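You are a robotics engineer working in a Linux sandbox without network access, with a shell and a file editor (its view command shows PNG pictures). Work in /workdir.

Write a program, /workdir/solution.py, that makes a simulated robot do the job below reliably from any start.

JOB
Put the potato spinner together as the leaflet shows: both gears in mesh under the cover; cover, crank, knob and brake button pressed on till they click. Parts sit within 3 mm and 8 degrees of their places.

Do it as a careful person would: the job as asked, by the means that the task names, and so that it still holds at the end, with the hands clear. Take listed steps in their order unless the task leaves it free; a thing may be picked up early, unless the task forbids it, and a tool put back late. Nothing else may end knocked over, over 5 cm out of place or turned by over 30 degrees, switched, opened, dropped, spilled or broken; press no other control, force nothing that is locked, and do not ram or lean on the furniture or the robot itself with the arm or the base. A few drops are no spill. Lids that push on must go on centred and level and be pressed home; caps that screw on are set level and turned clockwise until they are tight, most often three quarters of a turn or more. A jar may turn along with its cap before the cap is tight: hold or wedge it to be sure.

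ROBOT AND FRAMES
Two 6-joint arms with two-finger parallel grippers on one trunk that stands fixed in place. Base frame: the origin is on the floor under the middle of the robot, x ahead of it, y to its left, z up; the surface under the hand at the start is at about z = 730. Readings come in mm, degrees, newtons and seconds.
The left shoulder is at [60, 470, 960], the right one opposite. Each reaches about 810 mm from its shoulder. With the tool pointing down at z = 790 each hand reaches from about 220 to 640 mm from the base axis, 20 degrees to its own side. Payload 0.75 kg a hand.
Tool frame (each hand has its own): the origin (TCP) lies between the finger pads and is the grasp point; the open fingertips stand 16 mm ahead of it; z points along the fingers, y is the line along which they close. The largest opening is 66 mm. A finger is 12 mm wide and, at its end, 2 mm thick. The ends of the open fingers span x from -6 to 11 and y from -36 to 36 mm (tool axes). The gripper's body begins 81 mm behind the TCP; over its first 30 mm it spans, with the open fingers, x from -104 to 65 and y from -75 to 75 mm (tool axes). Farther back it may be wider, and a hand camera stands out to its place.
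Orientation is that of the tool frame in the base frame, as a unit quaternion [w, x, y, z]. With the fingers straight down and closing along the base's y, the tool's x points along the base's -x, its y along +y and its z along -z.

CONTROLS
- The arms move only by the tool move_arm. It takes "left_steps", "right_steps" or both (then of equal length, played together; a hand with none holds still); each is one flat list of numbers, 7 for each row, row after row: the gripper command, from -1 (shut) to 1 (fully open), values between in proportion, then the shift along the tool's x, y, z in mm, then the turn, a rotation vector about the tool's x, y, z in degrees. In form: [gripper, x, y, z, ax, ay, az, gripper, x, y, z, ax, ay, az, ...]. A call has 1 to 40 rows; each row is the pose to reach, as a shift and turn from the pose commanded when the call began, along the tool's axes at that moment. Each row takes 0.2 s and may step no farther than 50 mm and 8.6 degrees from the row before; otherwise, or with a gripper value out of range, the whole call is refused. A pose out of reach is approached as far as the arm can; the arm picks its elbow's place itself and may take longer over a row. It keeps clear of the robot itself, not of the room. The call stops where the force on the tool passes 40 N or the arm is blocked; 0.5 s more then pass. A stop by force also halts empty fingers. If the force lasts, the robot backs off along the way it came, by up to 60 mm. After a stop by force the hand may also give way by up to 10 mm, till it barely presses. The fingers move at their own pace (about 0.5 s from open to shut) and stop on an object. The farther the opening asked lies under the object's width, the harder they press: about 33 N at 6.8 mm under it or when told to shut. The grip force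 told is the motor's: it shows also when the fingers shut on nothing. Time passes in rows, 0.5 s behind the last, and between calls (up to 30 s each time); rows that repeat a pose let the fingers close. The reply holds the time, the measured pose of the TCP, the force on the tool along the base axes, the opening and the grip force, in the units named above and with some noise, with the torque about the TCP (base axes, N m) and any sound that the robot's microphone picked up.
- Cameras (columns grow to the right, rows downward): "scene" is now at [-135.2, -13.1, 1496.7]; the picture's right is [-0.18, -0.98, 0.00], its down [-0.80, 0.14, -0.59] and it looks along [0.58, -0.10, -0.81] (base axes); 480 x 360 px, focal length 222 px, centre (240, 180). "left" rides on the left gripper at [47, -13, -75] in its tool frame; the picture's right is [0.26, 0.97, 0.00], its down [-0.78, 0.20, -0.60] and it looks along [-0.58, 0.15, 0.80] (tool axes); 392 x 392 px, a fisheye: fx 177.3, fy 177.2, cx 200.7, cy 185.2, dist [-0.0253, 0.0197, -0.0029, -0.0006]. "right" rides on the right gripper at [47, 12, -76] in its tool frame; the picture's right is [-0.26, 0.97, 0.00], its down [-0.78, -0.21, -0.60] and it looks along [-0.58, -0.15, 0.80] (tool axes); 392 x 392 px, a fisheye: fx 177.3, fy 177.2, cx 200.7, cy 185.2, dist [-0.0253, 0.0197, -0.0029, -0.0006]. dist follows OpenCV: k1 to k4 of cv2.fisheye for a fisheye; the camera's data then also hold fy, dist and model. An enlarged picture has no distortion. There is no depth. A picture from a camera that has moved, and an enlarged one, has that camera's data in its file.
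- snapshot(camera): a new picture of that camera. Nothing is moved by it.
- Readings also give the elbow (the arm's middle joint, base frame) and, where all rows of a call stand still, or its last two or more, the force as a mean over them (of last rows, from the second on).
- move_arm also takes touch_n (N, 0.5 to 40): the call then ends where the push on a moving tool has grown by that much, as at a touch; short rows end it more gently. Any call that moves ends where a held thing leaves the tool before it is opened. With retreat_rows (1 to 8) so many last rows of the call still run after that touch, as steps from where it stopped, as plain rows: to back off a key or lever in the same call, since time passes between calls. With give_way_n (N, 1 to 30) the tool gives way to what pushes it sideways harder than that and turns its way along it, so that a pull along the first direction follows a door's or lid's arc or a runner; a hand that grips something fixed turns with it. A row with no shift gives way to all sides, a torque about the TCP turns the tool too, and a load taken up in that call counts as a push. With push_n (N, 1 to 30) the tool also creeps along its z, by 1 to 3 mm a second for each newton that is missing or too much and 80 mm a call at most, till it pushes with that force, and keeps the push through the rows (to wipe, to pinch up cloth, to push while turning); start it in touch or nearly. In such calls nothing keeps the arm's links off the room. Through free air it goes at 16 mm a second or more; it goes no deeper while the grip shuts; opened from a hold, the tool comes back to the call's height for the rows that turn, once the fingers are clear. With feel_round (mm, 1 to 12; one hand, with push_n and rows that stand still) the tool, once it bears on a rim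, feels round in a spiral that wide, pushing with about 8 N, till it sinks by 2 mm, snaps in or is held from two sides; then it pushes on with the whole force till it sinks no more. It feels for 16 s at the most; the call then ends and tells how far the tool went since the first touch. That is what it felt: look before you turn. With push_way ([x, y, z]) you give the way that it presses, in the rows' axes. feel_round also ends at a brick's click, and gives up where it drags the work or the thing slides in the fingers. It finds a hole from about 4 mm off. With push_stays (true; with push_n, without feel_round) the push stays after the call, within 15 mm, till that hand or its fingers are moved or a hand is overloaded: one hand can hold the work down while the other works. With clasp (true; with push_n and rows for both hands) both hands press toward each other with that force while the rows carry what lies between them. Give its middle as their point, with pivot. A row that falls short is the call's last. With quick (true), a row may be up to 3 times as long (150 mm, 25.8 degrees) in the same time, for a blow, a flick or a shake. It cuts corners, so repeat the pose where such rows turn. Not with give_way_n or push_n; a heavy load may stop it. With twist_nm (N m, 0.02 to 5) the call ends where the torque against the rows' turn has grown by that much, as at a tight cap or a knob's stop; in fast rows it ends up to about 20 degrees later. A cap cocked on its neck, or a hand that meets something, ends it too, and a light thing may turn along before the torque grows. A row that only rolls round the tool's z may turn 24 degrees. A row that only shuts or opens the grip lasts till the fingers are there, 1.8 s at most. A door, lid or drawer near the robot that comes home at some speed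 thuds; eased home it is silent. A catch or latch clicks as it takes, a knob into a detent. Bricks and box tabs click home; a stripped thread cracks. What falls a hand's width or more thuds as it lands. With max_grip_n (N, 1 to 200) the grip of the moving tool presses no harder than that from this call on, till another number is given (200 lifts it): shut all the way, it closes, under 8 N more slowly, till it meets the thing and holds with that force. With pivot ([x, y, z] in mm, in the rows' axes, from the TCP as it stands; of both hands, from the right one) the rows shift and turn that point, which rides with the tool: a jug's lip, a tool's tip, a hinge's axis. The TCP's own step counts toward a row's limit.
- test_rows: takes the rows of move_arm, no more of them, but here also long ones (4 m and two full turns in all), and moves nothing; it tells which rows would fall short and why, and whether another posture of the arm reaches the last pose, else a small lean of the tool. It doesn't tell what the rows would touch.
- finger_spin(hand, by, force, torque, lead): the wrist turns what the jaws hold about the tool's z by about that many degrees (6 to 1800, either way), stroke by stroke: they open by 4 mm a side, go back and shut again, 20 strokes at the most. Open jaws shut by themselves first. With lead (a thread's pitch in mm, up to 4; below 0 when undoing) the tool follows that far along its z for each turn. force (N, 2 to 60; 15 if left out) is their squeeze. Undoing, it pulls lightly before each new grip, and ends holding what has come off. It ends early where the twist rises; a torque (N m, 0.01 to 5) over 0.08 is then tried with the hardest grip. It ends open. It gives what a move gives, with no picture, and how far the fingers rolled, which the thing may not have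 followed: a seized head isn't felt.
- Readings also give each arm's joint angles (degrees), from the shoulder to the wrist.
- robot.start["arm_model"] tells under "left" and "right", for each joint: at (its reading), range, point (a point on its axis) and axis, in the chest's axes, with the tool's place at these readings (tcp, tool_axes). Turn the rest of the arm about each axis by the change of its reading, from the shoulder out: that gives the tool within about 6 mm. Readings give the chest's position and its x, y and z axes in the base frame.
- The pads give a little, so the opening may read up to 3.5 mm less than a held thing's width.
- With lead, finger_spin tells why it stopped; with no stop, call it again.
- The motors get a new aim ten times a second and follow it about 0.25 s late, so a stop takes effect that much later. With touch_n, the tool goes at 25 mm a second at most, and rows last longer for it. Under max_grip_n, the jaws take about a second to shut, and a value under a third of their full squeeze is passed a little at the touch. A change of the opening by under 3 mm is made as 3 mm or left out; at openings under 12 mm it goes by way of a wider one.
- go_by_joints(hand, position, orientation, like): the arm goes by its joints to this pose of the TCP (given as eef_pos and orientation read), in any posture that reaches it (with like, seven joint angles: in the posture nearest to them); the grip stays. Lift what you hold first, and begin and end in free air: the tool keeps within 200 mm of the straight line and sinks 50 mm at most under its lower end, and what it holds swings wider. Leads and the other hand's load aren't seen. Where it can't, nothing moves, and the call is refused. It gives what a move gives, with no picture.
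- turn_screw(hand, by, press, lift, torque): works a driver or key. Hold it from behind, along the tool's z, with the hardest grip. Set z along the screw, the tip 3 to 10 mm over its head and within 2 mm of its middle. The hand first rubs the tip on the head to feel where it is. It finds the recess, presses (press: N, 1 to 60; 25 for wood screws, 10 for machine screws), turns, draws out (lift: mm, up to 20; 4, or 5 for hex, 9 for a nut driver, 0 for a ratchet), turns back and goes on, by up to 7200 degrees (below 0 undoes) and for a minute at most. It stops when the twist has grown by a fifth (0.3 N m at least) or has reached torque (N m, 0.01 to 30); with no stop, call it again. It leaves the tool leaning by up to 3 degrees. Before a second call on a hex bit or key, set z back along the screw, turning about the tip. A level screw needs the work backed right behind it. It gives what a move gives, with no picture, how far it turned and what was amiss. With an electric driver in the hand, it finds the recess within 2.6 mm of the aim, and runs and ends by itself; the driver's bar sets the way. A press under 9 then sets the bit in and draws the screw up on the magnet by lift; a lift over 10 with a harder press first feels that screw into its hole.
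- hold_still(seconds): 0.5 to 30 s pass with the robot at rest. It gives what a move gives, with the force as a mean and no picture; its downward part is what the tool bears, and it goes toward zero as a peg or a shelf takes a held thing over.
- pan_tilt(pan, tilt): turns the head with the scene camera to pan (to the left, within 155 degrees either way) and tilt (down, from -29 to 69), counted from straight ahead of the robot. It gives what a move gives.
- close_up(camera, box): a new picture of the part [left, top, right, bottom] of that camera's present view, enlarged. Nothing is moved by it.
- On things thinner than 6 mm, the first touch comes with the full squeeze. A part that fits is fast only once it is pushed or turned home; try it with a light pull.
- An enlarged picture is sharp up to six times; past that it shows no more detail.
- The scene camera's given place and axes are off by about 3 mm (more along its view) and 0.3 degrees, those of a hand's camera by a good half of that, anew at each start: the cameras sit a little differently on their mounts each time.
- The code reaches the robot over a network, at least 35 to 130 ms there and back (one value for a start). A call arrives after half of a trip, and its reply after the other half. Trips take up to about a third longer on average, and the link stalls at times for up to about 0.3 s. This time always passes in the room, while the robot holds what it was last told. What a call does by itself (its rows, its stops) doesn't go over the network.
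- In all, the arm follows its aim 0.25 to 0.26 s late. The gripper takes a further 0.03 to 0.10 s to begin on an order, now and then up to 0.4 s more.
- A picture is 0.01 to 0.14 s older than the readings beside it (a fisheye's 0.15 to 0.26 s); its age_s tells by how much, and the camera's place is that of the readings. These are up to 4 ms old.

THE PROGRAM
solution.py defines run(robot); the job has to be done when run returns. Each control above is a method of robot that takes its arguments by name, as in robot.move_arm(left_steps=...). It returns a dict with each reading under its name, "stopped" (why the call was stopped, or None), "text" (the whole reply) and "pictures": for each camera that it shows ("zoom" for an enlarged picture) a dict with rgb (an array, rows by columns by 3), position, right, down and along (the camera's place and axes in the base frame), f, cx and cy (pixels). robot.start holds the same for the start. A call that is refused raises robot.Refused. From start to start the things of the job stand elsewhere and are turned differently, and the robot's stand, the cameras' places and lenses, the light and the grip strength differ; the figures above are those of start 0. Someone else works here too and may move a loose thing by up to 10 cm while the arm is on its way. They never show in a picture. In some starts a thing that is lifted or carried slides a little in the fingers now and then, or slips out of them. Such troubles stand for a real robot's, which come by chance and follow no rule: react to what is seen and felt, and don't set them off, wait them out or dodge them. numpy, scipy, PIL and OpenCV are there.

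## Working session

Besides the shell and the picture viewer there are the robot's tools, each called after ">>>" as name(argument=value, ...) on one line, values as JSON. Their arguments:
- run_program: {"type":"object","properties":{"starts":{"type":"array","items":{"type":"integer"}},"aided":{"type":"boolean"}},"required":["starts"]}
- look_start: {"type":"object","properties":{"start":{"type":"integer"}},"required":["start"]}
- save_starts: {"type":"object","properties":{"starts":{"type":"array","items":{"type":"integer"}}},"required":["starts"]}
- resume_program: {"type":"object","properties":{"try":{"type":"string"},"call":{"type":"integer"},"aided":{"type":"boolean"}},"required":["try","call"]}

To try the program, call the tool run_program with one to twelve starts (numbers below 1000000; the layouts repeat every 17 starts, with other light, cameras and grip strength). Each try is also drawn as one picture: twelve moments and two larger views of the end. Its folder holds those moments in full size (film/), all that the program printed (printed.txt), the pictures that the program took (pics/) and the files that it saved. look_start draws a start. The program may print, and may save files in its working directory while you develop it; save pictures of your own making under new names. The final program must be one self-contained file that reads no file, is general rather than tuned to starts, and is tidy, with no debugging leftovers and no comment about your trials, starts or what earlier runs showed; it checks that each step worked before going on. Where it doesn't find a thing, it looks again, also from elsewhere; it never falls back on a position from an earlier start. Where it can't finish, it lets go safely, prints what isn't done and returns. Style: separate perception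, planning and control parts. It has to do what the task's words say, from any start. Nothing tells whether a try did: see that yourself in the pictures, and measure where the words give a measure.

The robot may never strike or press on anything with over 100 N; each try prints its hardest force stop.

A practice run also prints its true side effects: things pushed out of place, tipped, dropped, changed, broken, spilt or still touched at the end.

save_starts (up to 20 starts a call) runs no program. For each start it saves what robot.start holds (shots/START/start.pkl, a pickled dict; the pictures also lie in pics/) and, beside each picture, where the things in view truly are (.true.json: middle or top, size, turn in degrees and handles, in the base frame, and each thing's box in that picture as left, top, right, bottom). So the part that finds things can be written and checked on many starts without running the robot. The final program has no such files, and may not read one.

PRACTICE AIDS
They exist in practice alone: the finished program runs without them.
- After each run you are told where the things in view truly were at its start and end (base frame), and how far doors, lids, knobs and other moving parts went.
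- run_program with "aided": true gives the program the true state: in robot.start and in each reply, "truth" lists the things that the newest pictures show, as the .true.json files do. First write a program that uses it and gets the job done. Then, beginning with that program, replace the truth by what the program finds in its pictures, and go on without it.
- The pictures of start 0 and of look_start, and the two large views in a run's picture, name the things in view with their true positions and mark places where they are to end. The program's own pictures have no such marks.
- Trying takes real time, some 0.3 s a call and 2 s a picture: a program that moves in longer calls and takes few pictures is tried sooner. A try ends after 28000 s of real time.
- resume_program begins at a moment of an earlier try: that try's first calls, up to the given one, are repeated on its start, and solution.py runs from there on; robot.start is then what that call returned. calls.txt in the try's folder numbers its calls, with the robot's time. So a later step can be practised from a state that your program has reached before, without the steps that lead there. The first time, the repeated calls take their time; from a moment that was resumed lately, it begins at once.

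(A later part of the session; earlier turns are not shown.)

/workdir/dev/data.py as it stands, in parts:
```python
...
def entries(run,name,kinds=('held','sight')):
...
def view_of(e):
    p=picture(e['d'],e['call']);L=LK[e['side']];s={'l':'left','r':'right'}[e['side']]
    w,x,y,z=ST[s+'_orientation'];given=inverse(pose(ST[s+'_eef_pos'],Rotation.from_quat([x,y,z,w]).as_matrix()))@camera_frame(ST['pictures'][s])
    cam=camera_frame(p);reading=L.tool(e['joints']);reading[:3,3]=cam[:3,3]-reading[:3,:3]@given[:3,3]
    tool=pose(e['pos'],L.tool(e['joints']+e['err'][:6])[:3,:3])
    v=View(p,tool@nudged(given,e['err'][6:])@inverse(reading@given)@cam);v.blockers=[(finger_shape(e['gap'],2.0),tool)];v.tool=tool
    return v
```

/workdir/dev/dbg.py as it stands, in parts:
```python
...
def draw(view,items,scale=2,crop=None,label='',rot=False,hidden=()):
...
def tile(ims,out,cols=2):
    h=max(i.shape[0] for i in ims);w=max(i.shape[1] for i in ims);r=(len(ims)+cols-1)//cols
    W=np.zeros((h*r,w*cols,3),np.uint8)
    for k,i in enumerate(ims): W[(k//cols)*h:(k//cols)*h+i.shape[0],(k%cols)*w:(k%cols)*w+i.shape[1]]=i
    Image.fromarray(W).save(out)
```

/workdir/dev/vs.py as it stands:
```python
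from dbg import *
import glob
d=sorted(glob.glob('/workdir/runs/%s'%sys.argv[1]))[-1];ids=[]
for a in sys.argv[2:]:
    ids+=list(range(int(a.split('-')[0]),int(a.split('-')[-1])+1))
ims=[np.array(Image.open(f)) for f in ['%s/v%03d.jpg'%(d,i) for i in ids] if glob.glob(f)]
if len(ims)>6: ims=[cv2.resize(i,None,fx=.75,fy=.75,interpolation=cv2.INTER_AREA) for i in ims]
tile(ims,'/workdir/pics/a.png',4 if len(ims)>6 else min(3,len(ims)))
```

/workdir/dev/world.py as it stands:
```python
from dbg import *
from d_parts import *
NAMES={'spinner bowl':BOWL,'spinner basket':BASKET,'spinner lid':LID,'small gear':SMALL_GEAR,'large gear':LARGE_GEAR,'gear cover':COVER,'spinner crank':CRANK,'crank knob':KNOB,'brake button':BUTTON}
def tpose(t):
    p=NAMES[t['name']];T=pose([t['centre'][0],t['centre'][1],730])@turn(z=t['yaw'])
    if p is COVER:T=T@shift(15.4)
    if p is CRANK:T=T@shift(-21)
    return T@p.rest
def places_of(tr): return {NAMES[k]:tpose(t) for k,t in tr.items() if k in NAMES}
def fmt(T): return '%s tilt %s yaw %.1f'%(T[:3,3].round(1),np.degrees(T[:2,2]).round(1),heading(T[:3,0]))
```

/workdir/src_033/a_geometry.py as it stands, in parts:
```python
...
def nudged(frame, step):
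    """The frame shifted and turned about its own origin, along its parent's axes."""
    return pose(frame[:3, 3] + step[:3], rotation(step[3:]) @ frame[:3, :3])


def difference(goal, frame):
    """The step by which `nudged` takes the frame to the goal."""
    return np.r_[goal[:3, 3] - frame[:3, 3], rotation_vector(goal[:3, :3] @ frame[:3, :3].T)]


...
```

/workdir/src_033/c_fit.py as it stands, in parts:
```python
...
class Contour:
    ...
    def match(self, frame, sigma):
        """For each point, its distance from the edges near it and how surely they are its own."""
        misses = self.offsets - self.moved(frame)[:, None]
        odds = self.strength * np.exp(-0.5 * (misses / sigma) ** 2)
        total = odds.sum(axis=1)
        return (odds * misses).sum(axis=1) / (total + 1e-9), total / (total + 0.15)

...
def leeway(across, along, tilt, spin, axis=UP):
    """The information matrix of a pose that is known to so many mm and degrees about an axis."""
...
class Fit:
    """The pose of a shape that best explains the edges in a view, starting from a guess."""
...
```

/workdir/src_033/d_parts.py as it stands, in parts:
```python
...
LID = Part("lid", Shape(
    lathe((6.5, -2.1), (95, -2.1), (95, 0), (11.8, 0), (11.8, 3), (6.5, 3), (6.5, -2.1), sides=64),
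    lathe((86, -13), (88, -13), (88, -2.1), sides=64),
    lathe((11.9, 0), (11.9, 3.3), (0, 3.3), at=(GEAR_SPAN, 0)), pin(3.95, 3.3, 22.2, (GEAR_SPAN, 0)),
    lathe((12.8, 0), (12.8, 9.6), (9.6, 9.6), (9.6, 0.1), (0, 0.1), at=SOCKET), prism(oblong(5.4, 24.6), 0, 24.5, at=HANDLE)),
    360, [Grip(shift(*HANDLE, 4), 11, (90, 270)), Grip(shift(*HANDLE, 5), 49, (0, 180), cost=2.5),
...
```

View /workdir/pics/a.png

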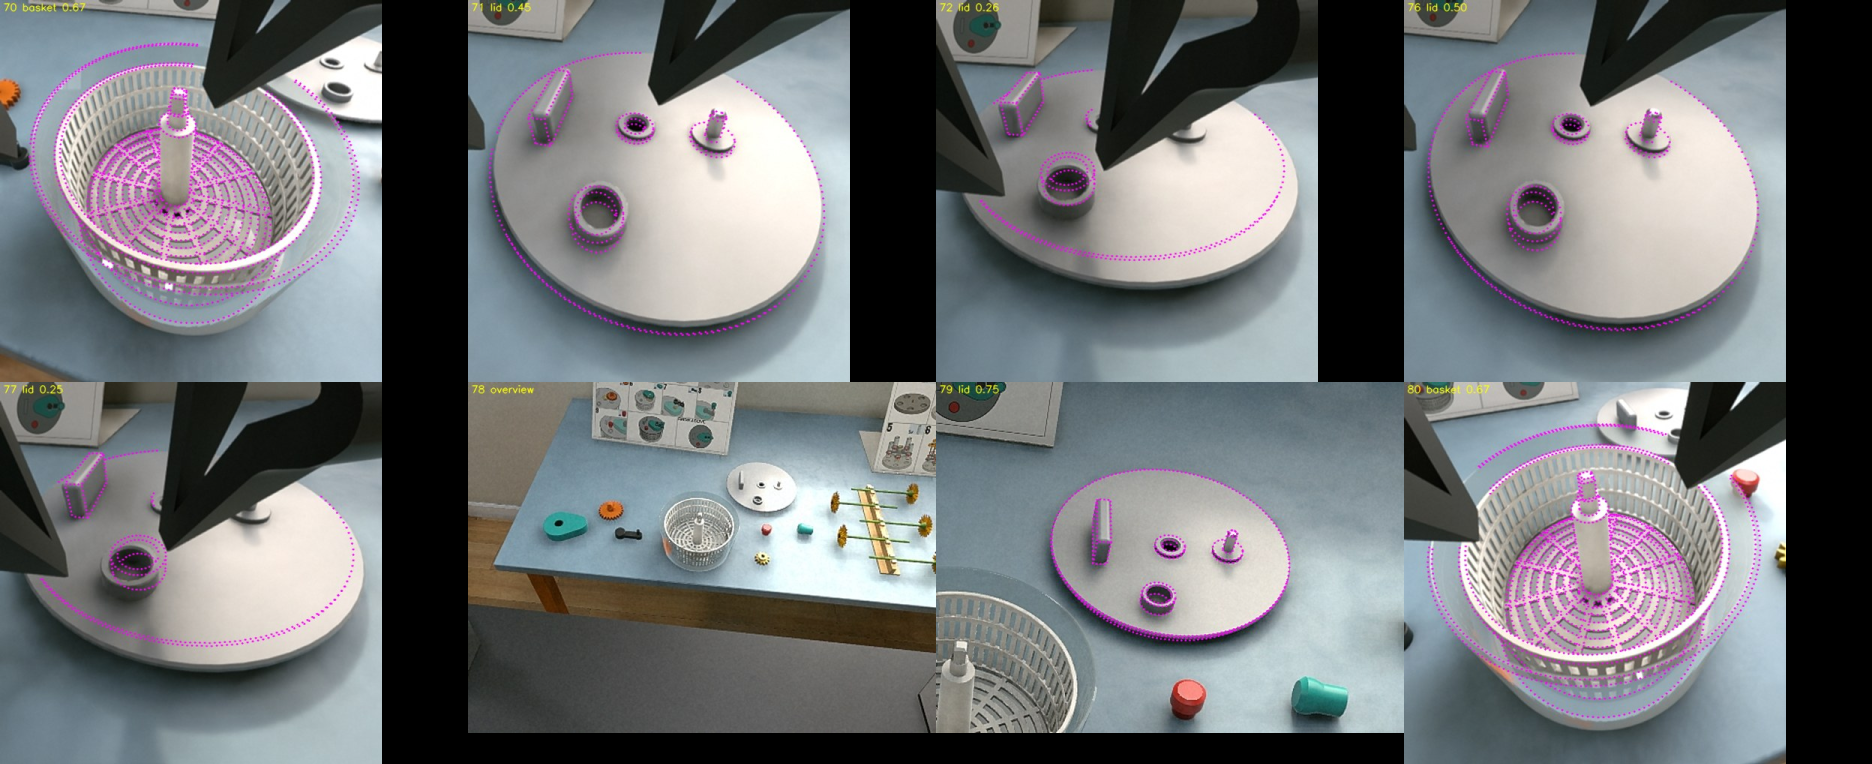

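```bash
cd /workdir; cat > dev/t41.py <<'E'
import sys,glob,re,numpy as np,collections
num=lambda s:np.array([float(x) for x in s.split()])
n=collections.Counter()
for f in sorted(glob.glob('/workdir/runs/03[013]_*/out.txt')):
    k=9;out=[]
    for l in open(f):
        if l.startswith('   gap'):k=0
        if l.startswith('      . '):k=9
        m=re.match(r'(\d+) . held ([a-z ]+) v\d+ score (\S+).* d \[(.*?)\] gap (\S+)',l)
        if m:
            d=num(m[4]);k+=1
            if k==1:n[m[2]]+=1
            if k==1 and (abs(d[2])>2.5 or np.hypot(*d[3:5])>5) or 1<k<5 and (np.linalg.norm(d[:3])>2.5 or np.linalg.norm(d[3:])>4):out.append('%s %s#%d %s'%(m[1],m[2],k,' '.join('%.0f'%x for x in d)))
        m=re.match(r'SETBACK (\d+) the (.*) has fallen',l)
        if m:out.append('%s FELL %s'%(m[1],m[2]))
    if out:print(f.split('/')[-2],' | '.join(out))
print(n)
E
python dev/t41.py; cd dev; python vs.py 033_start107 36 45 128;  cp ../pics/a.png ../pics/b.png
```

```text
030_start0 83 small gear#2 -2 2 -3 2 1 1 | 187 bowl#2 -1 2 2 0 0 0 | 254 basket#2 -1 -0 -4 0 0 -2 | 801 knob#2 -1 3 2 2 0 -0
030_start1 295 basket#2 0 -0 -3 -1 -0 -4 | 429 small gear#2 3 -2 -1 2 2 -3 | 981 knob#1 1 -2 3 -6 -3 -1 | 1132 brake button#2 -2 -0 -2 -0 -0 0
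030_start10 126 crank#2 -1 -1 1 3 -4 -1 | 638 large gear#2 -1 -0 -5 1 -2 0
030_start11 396 small gear#2 2 1 0 0 -0 -0 | 540 cover#1 0 -2 -3 -3 -3 -1 | 651 crank#2 1 2 0 0 0 0 | 948 brake button#2 2 1 -0 0 -0 -0
030_start12 130 knob#2 -2 -1 -7 -12 -0 -0 | 236 basket#2 -1 0 -3 -0 0 2 | 459 large gear#2 -1 0 -0 -0 -0 4 | 565 cover#1 1 3 -18 1 5 -1
030_start13 247 bowl#1 -5 -2 -4 -1 2 0 | 736 crank#1 -2 2 4 3 3 -0 | 738 crank#2 3 2 -2 2 -4 1
030_start3 531 large gear#2 -1 -0 -1 0 0 6
030_start5 600 cover#2 0 -2 -1 -1 -0 0 | 608 cover#3 -0 2 1 1 -0 0 | 710 crank#2 -0 -3 -0 0 -0 0
030_start7 130 crank#2 2 3 -0 0 -0 -0 | 386 lid#3 -0 1 -3 2 -1 -0 | 608 cover#3 -1 0 1 1 5 1 | 707 crank#2 1 3 0 0 0 0
030_start8 610 FELL cover
030_start9 81 knob#1 1 1 4 7 1 -0 | 575 cover#3 -2 0 2 -2 3 1 | 716 crank#1 3 -5 4 -2 -2 1 | 918 crank#1 1 -3 4 -3 -2 1 | 921 crank#2 5 2 -2 2 -3 -0 | 930 crank#3 -4 -2 3 -2 2 0
031_start15 972 knob#1 0 -0 3 -0 0 -0
031_start19 86 bowl#1 -9 -2 -3 0 5 -0 | 88 bowl#2 -4 -2 -10 -1 2 -0 | 512 cover#2 1 5 -3 1 1 -2 | 876 brake button#3 2 2 -1 1 -1 0
031_start23 809 knob#2 -2 -1 -0 -0 0 -0
031_start24 362 lid#2 0 3 -6 6 -1 -0
031_start25 755 knob#2 -0 0 -3 1 -1 -0
031_start26 201 bowl#1 -1 4 -4 1 1 -0
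031_start27 299 bowl#2 1 2 2 2 0 0 | 989 brake button#3 -2 -2 1 -1 1 -0
031_start29 143 bowl#2 -2 3 4 3 -0 0 | 218 basket#2 2 0 -3 0 -0 -3
031_start3 246 bowl#2 0 -2 -7 -0 -0 0 | 305 basket#3 0 -0 -3 -0 -0 -2 | 449 small gear#2 -1 -1 -2 0 -0 -0 | 957 brake button#2 -1 -0 -3 -0 0 0
031_start38 275 FELL lid | 465 large gear#2 -3 -1 -0 -0 0 -0 | 643 FELL crank
033_start102 86 small gear#2 -1 2 0 0 1 2 | 324 lid#2 2 1 -7 -0 1 -1 | 530 cover#2 0 3 -0 1 0 3
033_start104 81 bowl#1 -9 2 3 3 4 -0 | 214 lid#2 -0 1 -6 -1 1 1 | 890 brake button#3 2 1 -1 1 -1 -0
033_start105 300 basket#3 1 0 -6 -1 -0 -2 | 504 large gear#2 -2 -0 0 -0 0 5
033_start107 133 FELL crank | 221 FELL crank | 528 lid#1 -2 1 -8 -1 8 -2 | 530 lid#2 -0 -2 -6 1 5 -2 | 676 large gear#2 -1 -1 0 -0 0 -4 | 864 FELL crank
033_start108 252 basket#2 -1 -1 -3 0 1 -4 | 717 knob#1 -1 -1 3 -4 -2 -4
033_start109 137 crank#2 -1 -3 -0 -0 0 -0 | 185 knob#2 0 -2 -2 -2 2 -1 | 238 bowl#2 1 -0 -4 0 -1 0 | 312 basket#3 -1 -0 -7 -0 0 3
033_start110 136 bowl#1 -1 2 -4 1 -1 -0 | 195 basket#2 -0 0 -4 -0 0 -4 | 358 small gear#2 -0 0 -1 -2 -4 -1 | 364 small gear#3 2 -1 0 -0 -1 -5
033_start112 294 bowl#2 -0 4 2 1 -0 0 | 350 basket#2 1 1 -3 0 -0 -4 | 749 FELL crank | 940 knob#2 2 2 -1 2 -3 0
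033_start113 184 bowl#2 0 3 -0 1 2 -0 | 291 basket#2 1 -0 -2 -0 -0 -4 | 440 small gear#2 -1 1 0 3 -3 6 | 546 large gear#2 1 -2 -1 -0 -0 -0
Counter({'crank': 77, 'knob': 67, 'small gear': 50, 'large gear': 50, 'cover': 46, 'lid': 39, 'brake button': 38, 'bowl': 37, 'basket': 36})
```

View /workdir/pics/b.png

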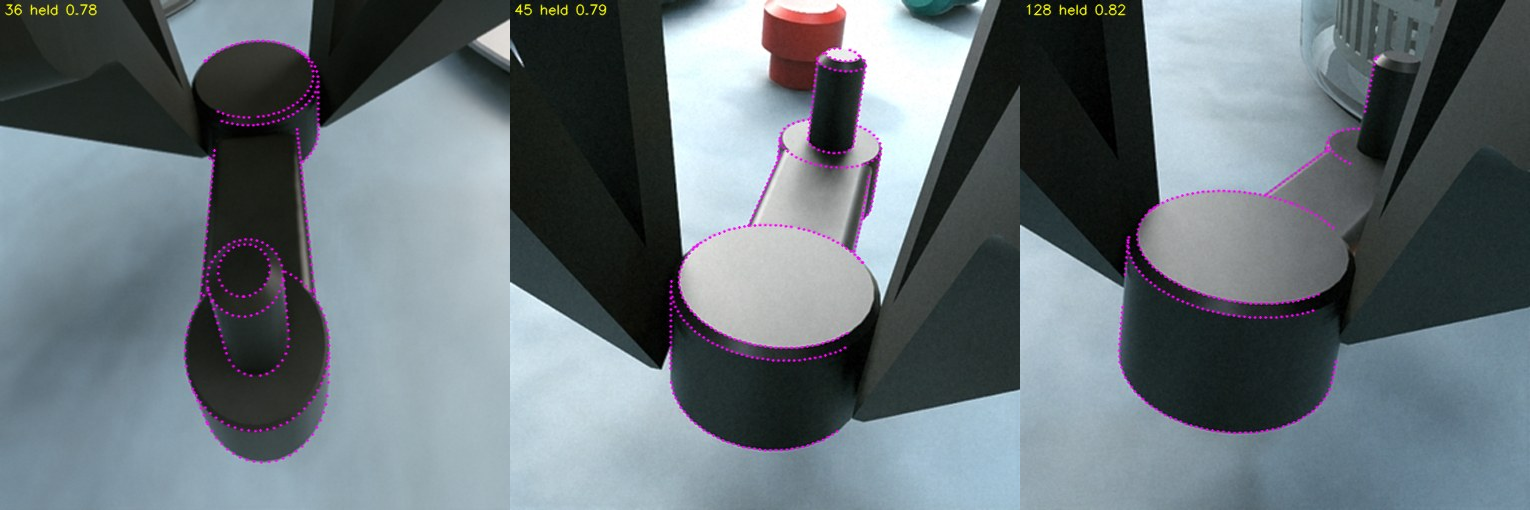

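```bash
cd /workdir; cat dev/data.py; sed -n 1,60p dev/dbg.py; ls runs/033_start107/pics | sed -n '135,150p'; grep "^END" runs/031_start38/out.txt | grep -o "crank \[[^|]*"; cat src/a_geometry.py | sed -n 1,87p
```

```text
"views of parts from the logs: (kind, score, view in the program's world, pose)"
from world import *
from g_sight import *
from e_linkage import *
import glob,re,json
num=lambda s:np.array([float(x) for x in s.split()])
BY={p.name:p for p in PARTS}
def unfmt(pos,tilt,yaw):
    t=np.radians(tilt);z=np.r_[t,np.sqrt(max(0,1-t@t))];h=np.array([np.cos(np.radians(yaw)),np.sin(np.radians(yaw)),0]);x=unit(h-UP*(h@z)/max(z[2],1e-3))
    return pose(pos,np.c_[x,np.cross(z,x),z])
import functools
@functools.cache
def files(d):
    fs=sorted((g for g in glob.glob(d+'/pics/*.json') if 'true' not in g and '/000_' not in g),key=lambda g:int(g.split('/')[-1].split('_')[0]))
    return dict(zip([int(l.split()[0]) for l in open(d+'/calls.txt') if 'close_up' in l or 'snapshot' in l],fs))
def picture(d,call):
    f=files(d)[call];p=json.load(open(f));p['rgb']=np.array(Image.open(f[:-4]+'png').convert('RGB'));return p
ST=pickle.load(open('/workdir/shots/0/start.pkl','rb'));LK={s[0]:Linkage(ST,s) for s in('left','right')}
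def entries(run,name,kinds=('held','sight')):
    for d in sorted(glob.glob('/workdir/runs/%s*'%run)):
        tr=pickle.load(open(d+'/trace.pkl','rb'));err={'l':np.zeros(12),'r':np.zeros(12)}
        for l in open(d+'/out.txt'):
            m=re.match(r'(\d+) (.) (held|sight) ([a-z ]+) v(\d+) score (\S+) n (\d+).*?\[(.*?)\] tilt \[(.*?)\] yaw (\S+)',l)
            if m:
                side=m[2]
                if m[4]==name and m[3] in kinds and int(m[1]) in files(d):
                    c=int(m[1]);t=[x for x in tr if x[0]<c and x[1][0]==side][-1]
                    yield dict(d=d,call=c,side=side,kind=m[3],v=int(m[5]),score=float(m[6]),n=int(m[7]),T=unfmt(num(m[8]),num(m[9]),float(m[10])),joints=t[4],gap=t[6],pos=t[3],err=err[side].copy())
            m=re.match(r'\s+->.*err \[(.*?)\]',l)
            if m:err[side]=num(m[1])
def view_of(e):
    p=picture(e['d'],e['call']);L=LK[e['side']];s={'l':'left','r':'right'}[e['side']]
    w,x,y,z=ST[s+'_orientation'];given=inverse(pose(ST[s+'_eef_pos'],Rotation.from_quat([x,y,z,w]).as_matrix()))@camera_frame(ST['pictures'][s])
    cam=camera_frame(p);reading=L.tool(e['joints']);reading[:3,3]=cam[:3,3]-reading[:3,:3]@given[:3,3]
    tool=pose(e['pos'],L.tool(e['joints']+e['err'][:6])[:3,:3])
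    v=View(p,tool@nudged(given,e['err'][6:])@inverse(reading@given)@cam);v.blockers=[(finger_shape(e['gap'],2.0),tool)];v.tool=tool
    return v
import sys; sys.path[:0]=['/workdir/src','/workdir/dev']
from c_fit import *
import pickle
from PIL import Image
np.set_printoptions(precision=2,suppress=True,linewidth=170)
def draw(view,items,scale=2,crop=None,label='',rot=False,hidden=()):
    im=cv2.resize(view.rgb,None,fx=scale,fy=scale,interpolation=cv2.INTER_CUBIC)
    cols=[(255,0,255),(0,255,0),(255,255,0),(0,128,255),(255,0,0),(255,255,255)]
    for i,(s,T) in enumerate(items):
        c=Contour(view,s,T,[x for j,x in enumerate(items) if j!=i]+list(hidden),spacing=4,most=3000)
        for p in c.pixels:
            q=(p+.5)*scale-.5
            cv2.circle(im,(int(q[0]*16),int(q[1]*16)),12,cols[i%6],-1,cv2.LINE_AA,4)
    if crop is not None: im=im[int(crop[1]*scale):int(crop[3]*scale),int(crop[0]*scale):int(crop[2]*scale)]
    if rot: im=im[::-1,::-1]
    im=np.ascontiguousarray(im)
    if label: cv2.putText(im,label,(4,14),0,.45,(255,255,0),1,cv2.LINE_AA)
    return im
def tile(ims,out,cols=2):
    h=max(i.shape[0] for i in ims);w=max(i.shape[1] for i in ims);r=(len(ims)+cols-1)//cols
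    W=np.zeros((h*r,w*cols,3),np.uint8)
    for k,i in enumerate(ims): W[(k//cols)*h:(k//cols)*h+i.shape[0],(k%cols)*w:(k%cols)*w+i.shape[1]]=i
    Image.fromarray(W).save(out)
1205_zoom.json
1205_zoom.png
1217_zoom.json
1217_zoom.png
1226_right.json
1226_right.png
1227_zoom.json
1227_zoom.png
1231_zoom.json
1231_zoom.png
130_zoom.json
130_zoom.png
140_zoom.json
140_zoom.png
157_zoom.json
157_zoom.png
crank [255, -320] y-11 t90 z725 
import cv2
import numpy as np
from scipy.spatial.transform import Rotation

# ============================================================================
# Geometry. Poses are 4 x 4 matrices; lengths are in mm and angles in degrees.
# ============================================================================

UP = np.array([0.0, 0.0, 1.0])


def rotation(vector):
    return cv2.Rodrigues(np.radians(np.asarray(vector, float)))[0]


def rotation_vector(matrix):
    return np.degrees(Rotation.from_matrix(matrix[:3, :3]).as_rotvec())


def pose(position=(0, 0, 0), axes=None):
    result = np.eye(4)
    result[:3, 3] = position
    if axes is not None:
        result[:3, :3] = axes
    return result


def turn(x=0.0, y=0.0, z=0.0):
    return pose(axes=rotation([x, y, z]))


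def shift(x=0.0, y=0.0, z=0.0):
    return pose([x, y, z])


def inverse(frame):
    return pose(-frame[:3, :3].T @ frame[:3, 3], frame[:3, :3].T)


def apply(frame, points):
    return np.asarray(points, float) @ frame[:3, :3].T + frame[:3, 3]


def unit(vectors):
    vectors = np.asarray(vectors, float)
    return vectors / (np.linalg.norm(vectors, axis=-1, keepdims=True) + 1e-12)


def length(vector):
    return float(np.linalg.norm(vector))


def wrap(angle, period=360.0):
    return (angle + period / 2) % period - period / 2


def heading(vector):
    return float(np.degrees(np.arctan2(vector[1], vector[0])))


def angle_between(a, b):
    return float(np.degrees(np.arccos(np.clip(unit(a) @ unit(b), -1, 1))))


def nudged(frame, step):
    """The frame shifted and turned about its own origin, along its parent's axes."""
    return pose(frame[:3, 3] + step[:3], rotation(step[3:]) @ frame[:3, :3])


def difference(goal, frame):
    """The step by which `nudged` takes the frame to the goal."""
    return np.r_[goal[:3, 3] - frame[:3, 3], rotation_vector(goal[:3, :3] @ frame[:3, :3].T)]


def tipped(source, goal):
    """The least rotation that takes one direction to another."""
    return rotation(unit(np.cross(source, goal)) * angle_between(source, goal))


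def twist(frame, other):
    """The turn about the vertical that takes one pose nearest to another."""
    relative = other[:3, :3] @ frame[:3, :3].T
    return float(np.degrees(np.arctan2(relative[1, 0] - relative[0, 1], relative[0, 0] + relative[1, 1])))


def levelled(frame):
    return pose(frame[:3, 3], tipped(frame[:3, 2], UP) @ frame[:3, :3])
```

```bash
cd /workdir/dev; cat > t42.py <<'E'
from data import *
from dbg import *
es=[e for e in entries('033_start107','lid',('sight',)) if e['v'] in(71,72,76,77)]
ims=[]
for e,T in zip(es,[es[0]['T'],es[0]['T'],es[2]['T'],es[2]['T']]):
    v=view_of(e);prior=leeway(6,1.2,.6,5)
    res=[]
    for d in [(0,0,0),(2,0,0),(-2,0,0),(0,0,2),(0,0,-2),(4,0,0)]:
        f=Fit(v,LID.shape,nudged(T,np.r_[d,0,0,0]),prior,reach=4);res.append(f)
        print(e['v'],d,round(f.score,2),difference(f.frame,T).round(1))
    f=Fit(v,LID.shape,T,prior,reach=10);print('  r10',round(f.score,2),difference(f.frame,T).round(1));res.append(f)
    b=max(res,key=lambda f:f.score)
    if e['v']<73:ims+=[draw(v,[(LID.shape,T)],2,rot=True),draw(v,[(LID.shape,b.frame)],2,rot=True)]
tile(ims,'/workdir/pics/a.png',2)
E
python t42.py
```

```text
71 (0, 0, 0) 0.49 [ 1.  -0.2 -1.1 -0.1 -0.7 -0.1]
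71 (2, 0, 0) 0.66 [ 2.4 -1.  -0.3  0.4  0.5  0.7]
71 (-2, 0, 0) 0.45 [-1.9  0.7  0.9 -0.1 -0.1  1.8]
71 (0, 0, 2) 0.44 [0.2 0.1 0.2 0.  0.1 0. ]
71 (0, 0, -2) 0.49 [ 0.7 -0.2 -1.3 -0.1 -0.9  0.4]
71 (4, 0, 0) 0.71 [ 3.8 -0.9 -1.2  0.4  0.4  0.7]
  r10 0.67 [ 2.4 -1.  -0.3  0.4  0.5  0.7]
72 (0, 0, 0) 0.47 [ 1.1 -0.5 -0.3  0.1 -0.6 -0.4]
72 (2, 0, 0) 0.59 [ 3.7 -1.2 -0.3  0.6 -0.1 -0.2]
72 (-2, 0, 0) 0.41 [-1.1 -0.5 -0.3  0.2 -1.  -0.8]
72 (0, 0, 2) 0.45 [ 1.  -0.5  0.2  0.2 -0.3 -1. ]
72 (0, 0, -2) 0.39 [ 0.2 -0.1 -0.6 -0.2 -1.  -0. ]
72 (4, 0, 0) 0.64 [ 5.  -1.1 -0.3  0.3  0.1  0.5]
  r10 0.62 [ 3.5 -1.2 -0.   0.6  0.2  0.3]
76 (0, 0, 0) 0.5 [ 0.9 -0.4 -0.7 -0.1 -0.3 -0.2]
76 (2, 0, 0) 0.66 [ 1.7 -1.1  0.6  0.4  1.1  0.4]
76 (-2, 0, 0) 0.46 [-1.4 -0.2  0.5 -0.1 -0.   0.8]
76 (0, 0, 2) 0.51 [ 1.5 -0.7 -0.4  0.1  0.1 -0.3]
76 (0, 0, -2) 0.51 [ 0.3 -0.4 -0.7 -0.2 -0.4  0.3]
76 (4, 0, 0) 0.71 [ 3.1 -1.  -0.2  0.4  1.   0.4]
  r10 0.66 [ 1.7 -1.1  0.6  0.4  1.1  0.4]
77 (0, 0, 0) 0.45 [ 0.7 -0.2 -0.1 -0.2 -0.1 -0.7]
77 (2, 0, 0) 0.61 [ 2.8 -1.1  0.4  0.4  1.   0.1]
77 (-2, 0, 0) 0.4 [-1.7 -0.4 -0.1 -0.  -0.5 -0.6]
77 (0, 0, 2) 0.47 [ 0.8 -0.4  0.2  0.   0.2 -1. ]
77 (0, 0, -2) 0.43 [ 0.2  0.2 -0.4 -0.6 -0.3  0.2]
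77 (4, 0, 0) 0.55 [ 3.8 -0.7  0.1  0.   1.1  0.6]
  r10 0.62 [ 2.8 -1.1  0.4  0.4  1.   0.1]
```

View /workdir/pics/a.png

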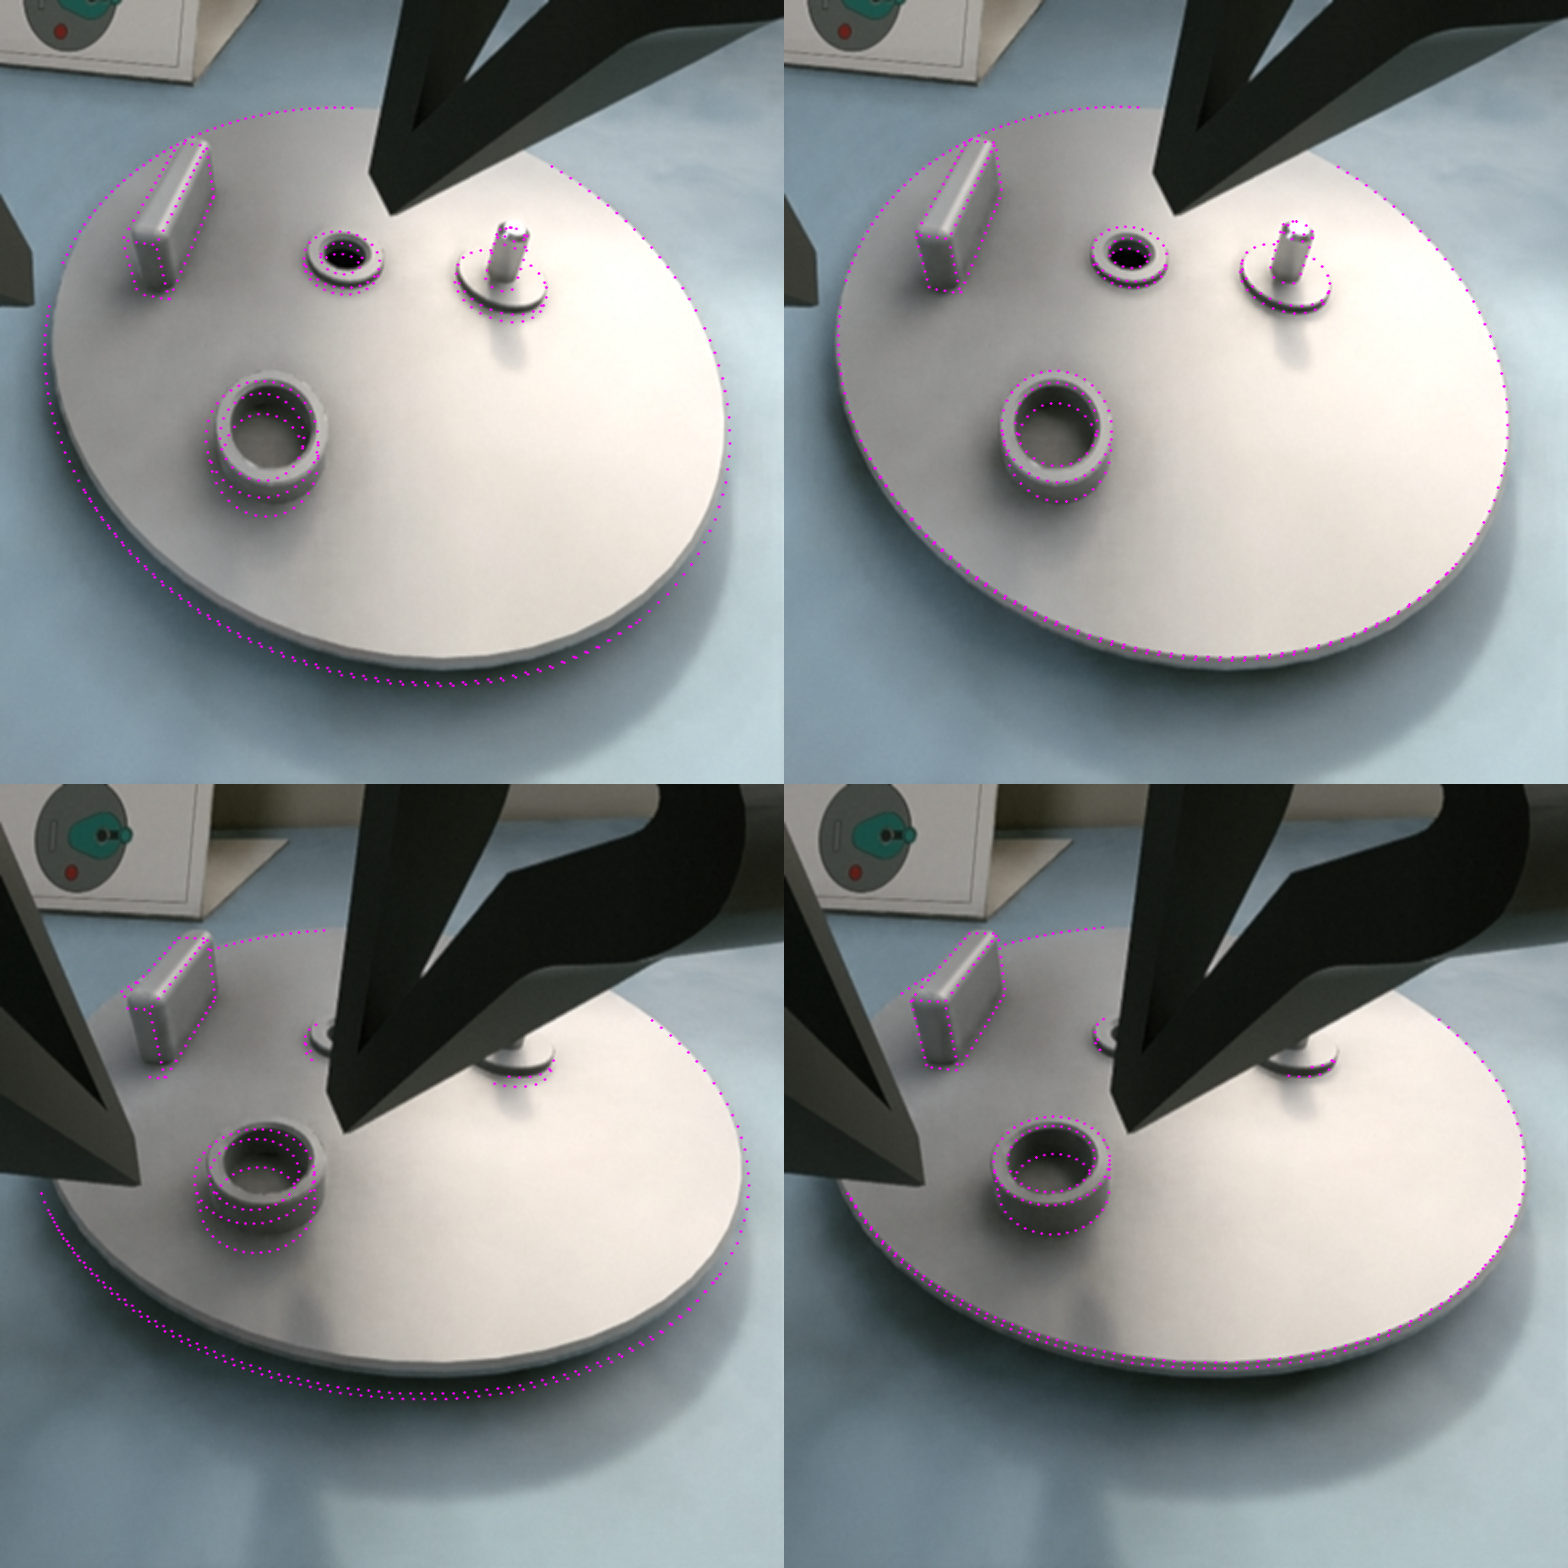

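```bash
cd /workdir/dev; cat ed.py; grep -n "\.lies\|\.stands\|\.rest\b\|rest=\|part\.middle" ../src/*.py | cut -c1-150; grep -n "def circle" -A4 ../src/b_shapes.py; cat s_off.py; cat t13.py
```

```text
def edit(path,*pairs):
    path='/workdir/'+path;s=open(path).read()
    for a,b in pairs:
        assert s.count(a)==1,(path,a,s.count(a))
        s=s.replace(a,b)
    open(path,'w').write(s)
def between(path,a,b,new):
    path='/workdir/'+path;s=open(path).read();i=s.index(a);j=s.index(b,i) if b else len(s)
    open(path,'w').write(s[:i]+new+s[j:])
../src/d_parts.py:43:    def __init__(self, name, shape, period, grips, colour=None, rest=np.eye(4), hull=None, key=None, pitch=None, squeeze=None):
../src/d_parts.py:44:        self.name, self.shape, self.period, self.grips, self.colour, self.rest = name, shape, period, grips, colour, rest
../src/d_parts.py:52:        self.lies = rest[2, 2] < 0.5
../src/d_parts.py:53:        self.stands = [turn(z=angle) @ shift(*-self.middle) @ rest for angle in np.arange(0, 360 if self.lies else period or 1, 1
../src/d_parts.py:54:        self.stands += [np.eye(4)] * int(self.lies)
../src/d_parts.py:97:          Grip(shift(*SOCKET, 1), 25.5, range(0, 360, 30), cost=5)], rest=shift(z=13))
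../src/d_parts.py:115:            colour="teal", rest=shift(z=12.7) @ turn(y=-84) @ shift(z=-17))
../src/g_survey.py:58:        guesses = np.tile(shift(z=level) @ part.rest, (len(GROUND), len(strip), 1, 1))
../src/g_survey.py:88:    guesses = [shift(*point) @ turn(z=angle) @ stand for stand in part.stands for angle in (0, 7.5)]
../src/g_survey.py:94:    prior = leeway(8, 2 + doubt, doubt, 8 if part.period or part.lies else 0.1)
../src/i_plan.py:68:        stops += [shift(*point, TABLE) @ stand for stand in part.stands]
../src/j_hand.py:67:        return Part(part.name, shape, part.period, [], rest=seats(np.eye(4))[part])
../src/k_job.py:95:            rest = min(thing.stands, key=lambda stand: abs(stand[2, 2] - frame[2, 2]))
../src/k_job.py:97:            bench.note(part, frame if known is None or part.lies else part.twin(frame, known), 5.0)
../src/k_job.py:119:        frame = find(hand.camera, part, [apply(bench.seat(step), part.middle), *points], bench.others())
76:def circle(radius, sides=32):
77-    angles = np.arange(sides) * 2 * np.pi / sides
78-    return radius * np.c_[np.cos(angles), np.sin(angles)]
79-
80-
job=dev.restore('031_start19',324)
_w=Arm.work_in;rng=np.random.default_rng(1)
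def w(self,tool,entry,angle):
    a=rng.random()*6.28;o=np.r_[2.3*np.cos(a),2.3*np.sin(a),0,0,0,rng.choice([-3,3])*(angle>0)]
    dev.note('   ! offset',o.round(1))
    _w(self,nudged(tool@self.tip,o)@inverse(self.tip),entry,angle)
Arm.work_in=w
for step in LEAFLET[3:]:
    job.persist(job.fit,step)
    if step.spot: job.persist(job.click)
    if step.part is KNOB: job.persist(job.straighten)
    dev.checkpoint(job,step)
job.finish()
from world import *
from i_plan import *
from g_survey import *
from maps import truth
import time
tl=lambda T:round(angle_between(-T[:3,2],UP))
def carry(L,pl,p,goals,cleared,future=()):
    s=''
    for k in range(3):
        th=[(q,T) for q,T in pl.items() if q is not p];rel=Relief(th,cleared);gr=Relief(th+list(future),cleared) if future else None
        g=goals or free_stops(L,gr,p)
        m=next_move(L,p,pl[p],g,rel,gr) if g else None
        if m is None: return p.name[:3]+' '+s+'NONE'
        s+=('%.1f '%m.cost if k==0 else '')+'%s%d%s'%(m.side[0],tl(m.source@m.hold),'>%d'%tl(m.goal@m.hold) if p is KNOB else '')+'*'*m.grip.makeshift+'+'*(m.grip.cost>1)+'+'*(m.grip.cost>3)+',';pl[p]=m.goal
        if m.final:break
    return p.name[:3]+' '+s
for n in range(int(sys.argv[1]),17,2):
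    st=pickle.load(open('/workdir/shots/%d/start.pkl'%n,'rb'));L={s:Linkage(st,s) for s in('left','right')}
    pl=places_of(truth(n));kit=np.concatenate([apply(T,p.skin) for p,T in pl.items()]);cleared=Table(kit,bare_table(View(st['pictures']['scene']),kit),View(st['pictures']['scene']).eye)
    t=time.time();site=best_site(L,Relief(pl.items(),cleared),pl,[BASKET,LID]);h=easiest_heading(L,pl,site);S=seats(shift(*site)@turn(z=h));o=[]
    fut=[(BOWL,S[BOWL]),(LID,S[LID]),(COVER,S[COVER])]
    for p in PARTS[3:]:
        if in_the_way(L,cleared,p,pl[p],fut):o.append(carry(L,pl,p,None,cleared,fut))
    if length(site-pl[BOWL][:3,3])>1:o.append(carry(L,pl,BOWL,[S[BOWL]],cleared))
    o.append('\n    ')
    for step in LEAFLET:
        o.append(carry(L,pl,step.part,[S[step.part]],cleared));pl[step.part]=S[step.part]
    print(n,site[:2],[round(length(site[:2]-l.shoulder[:2])) for l in L.values()],h,' | '.join(o),'%.0fs'%(time.time()-t),flush=True)
```

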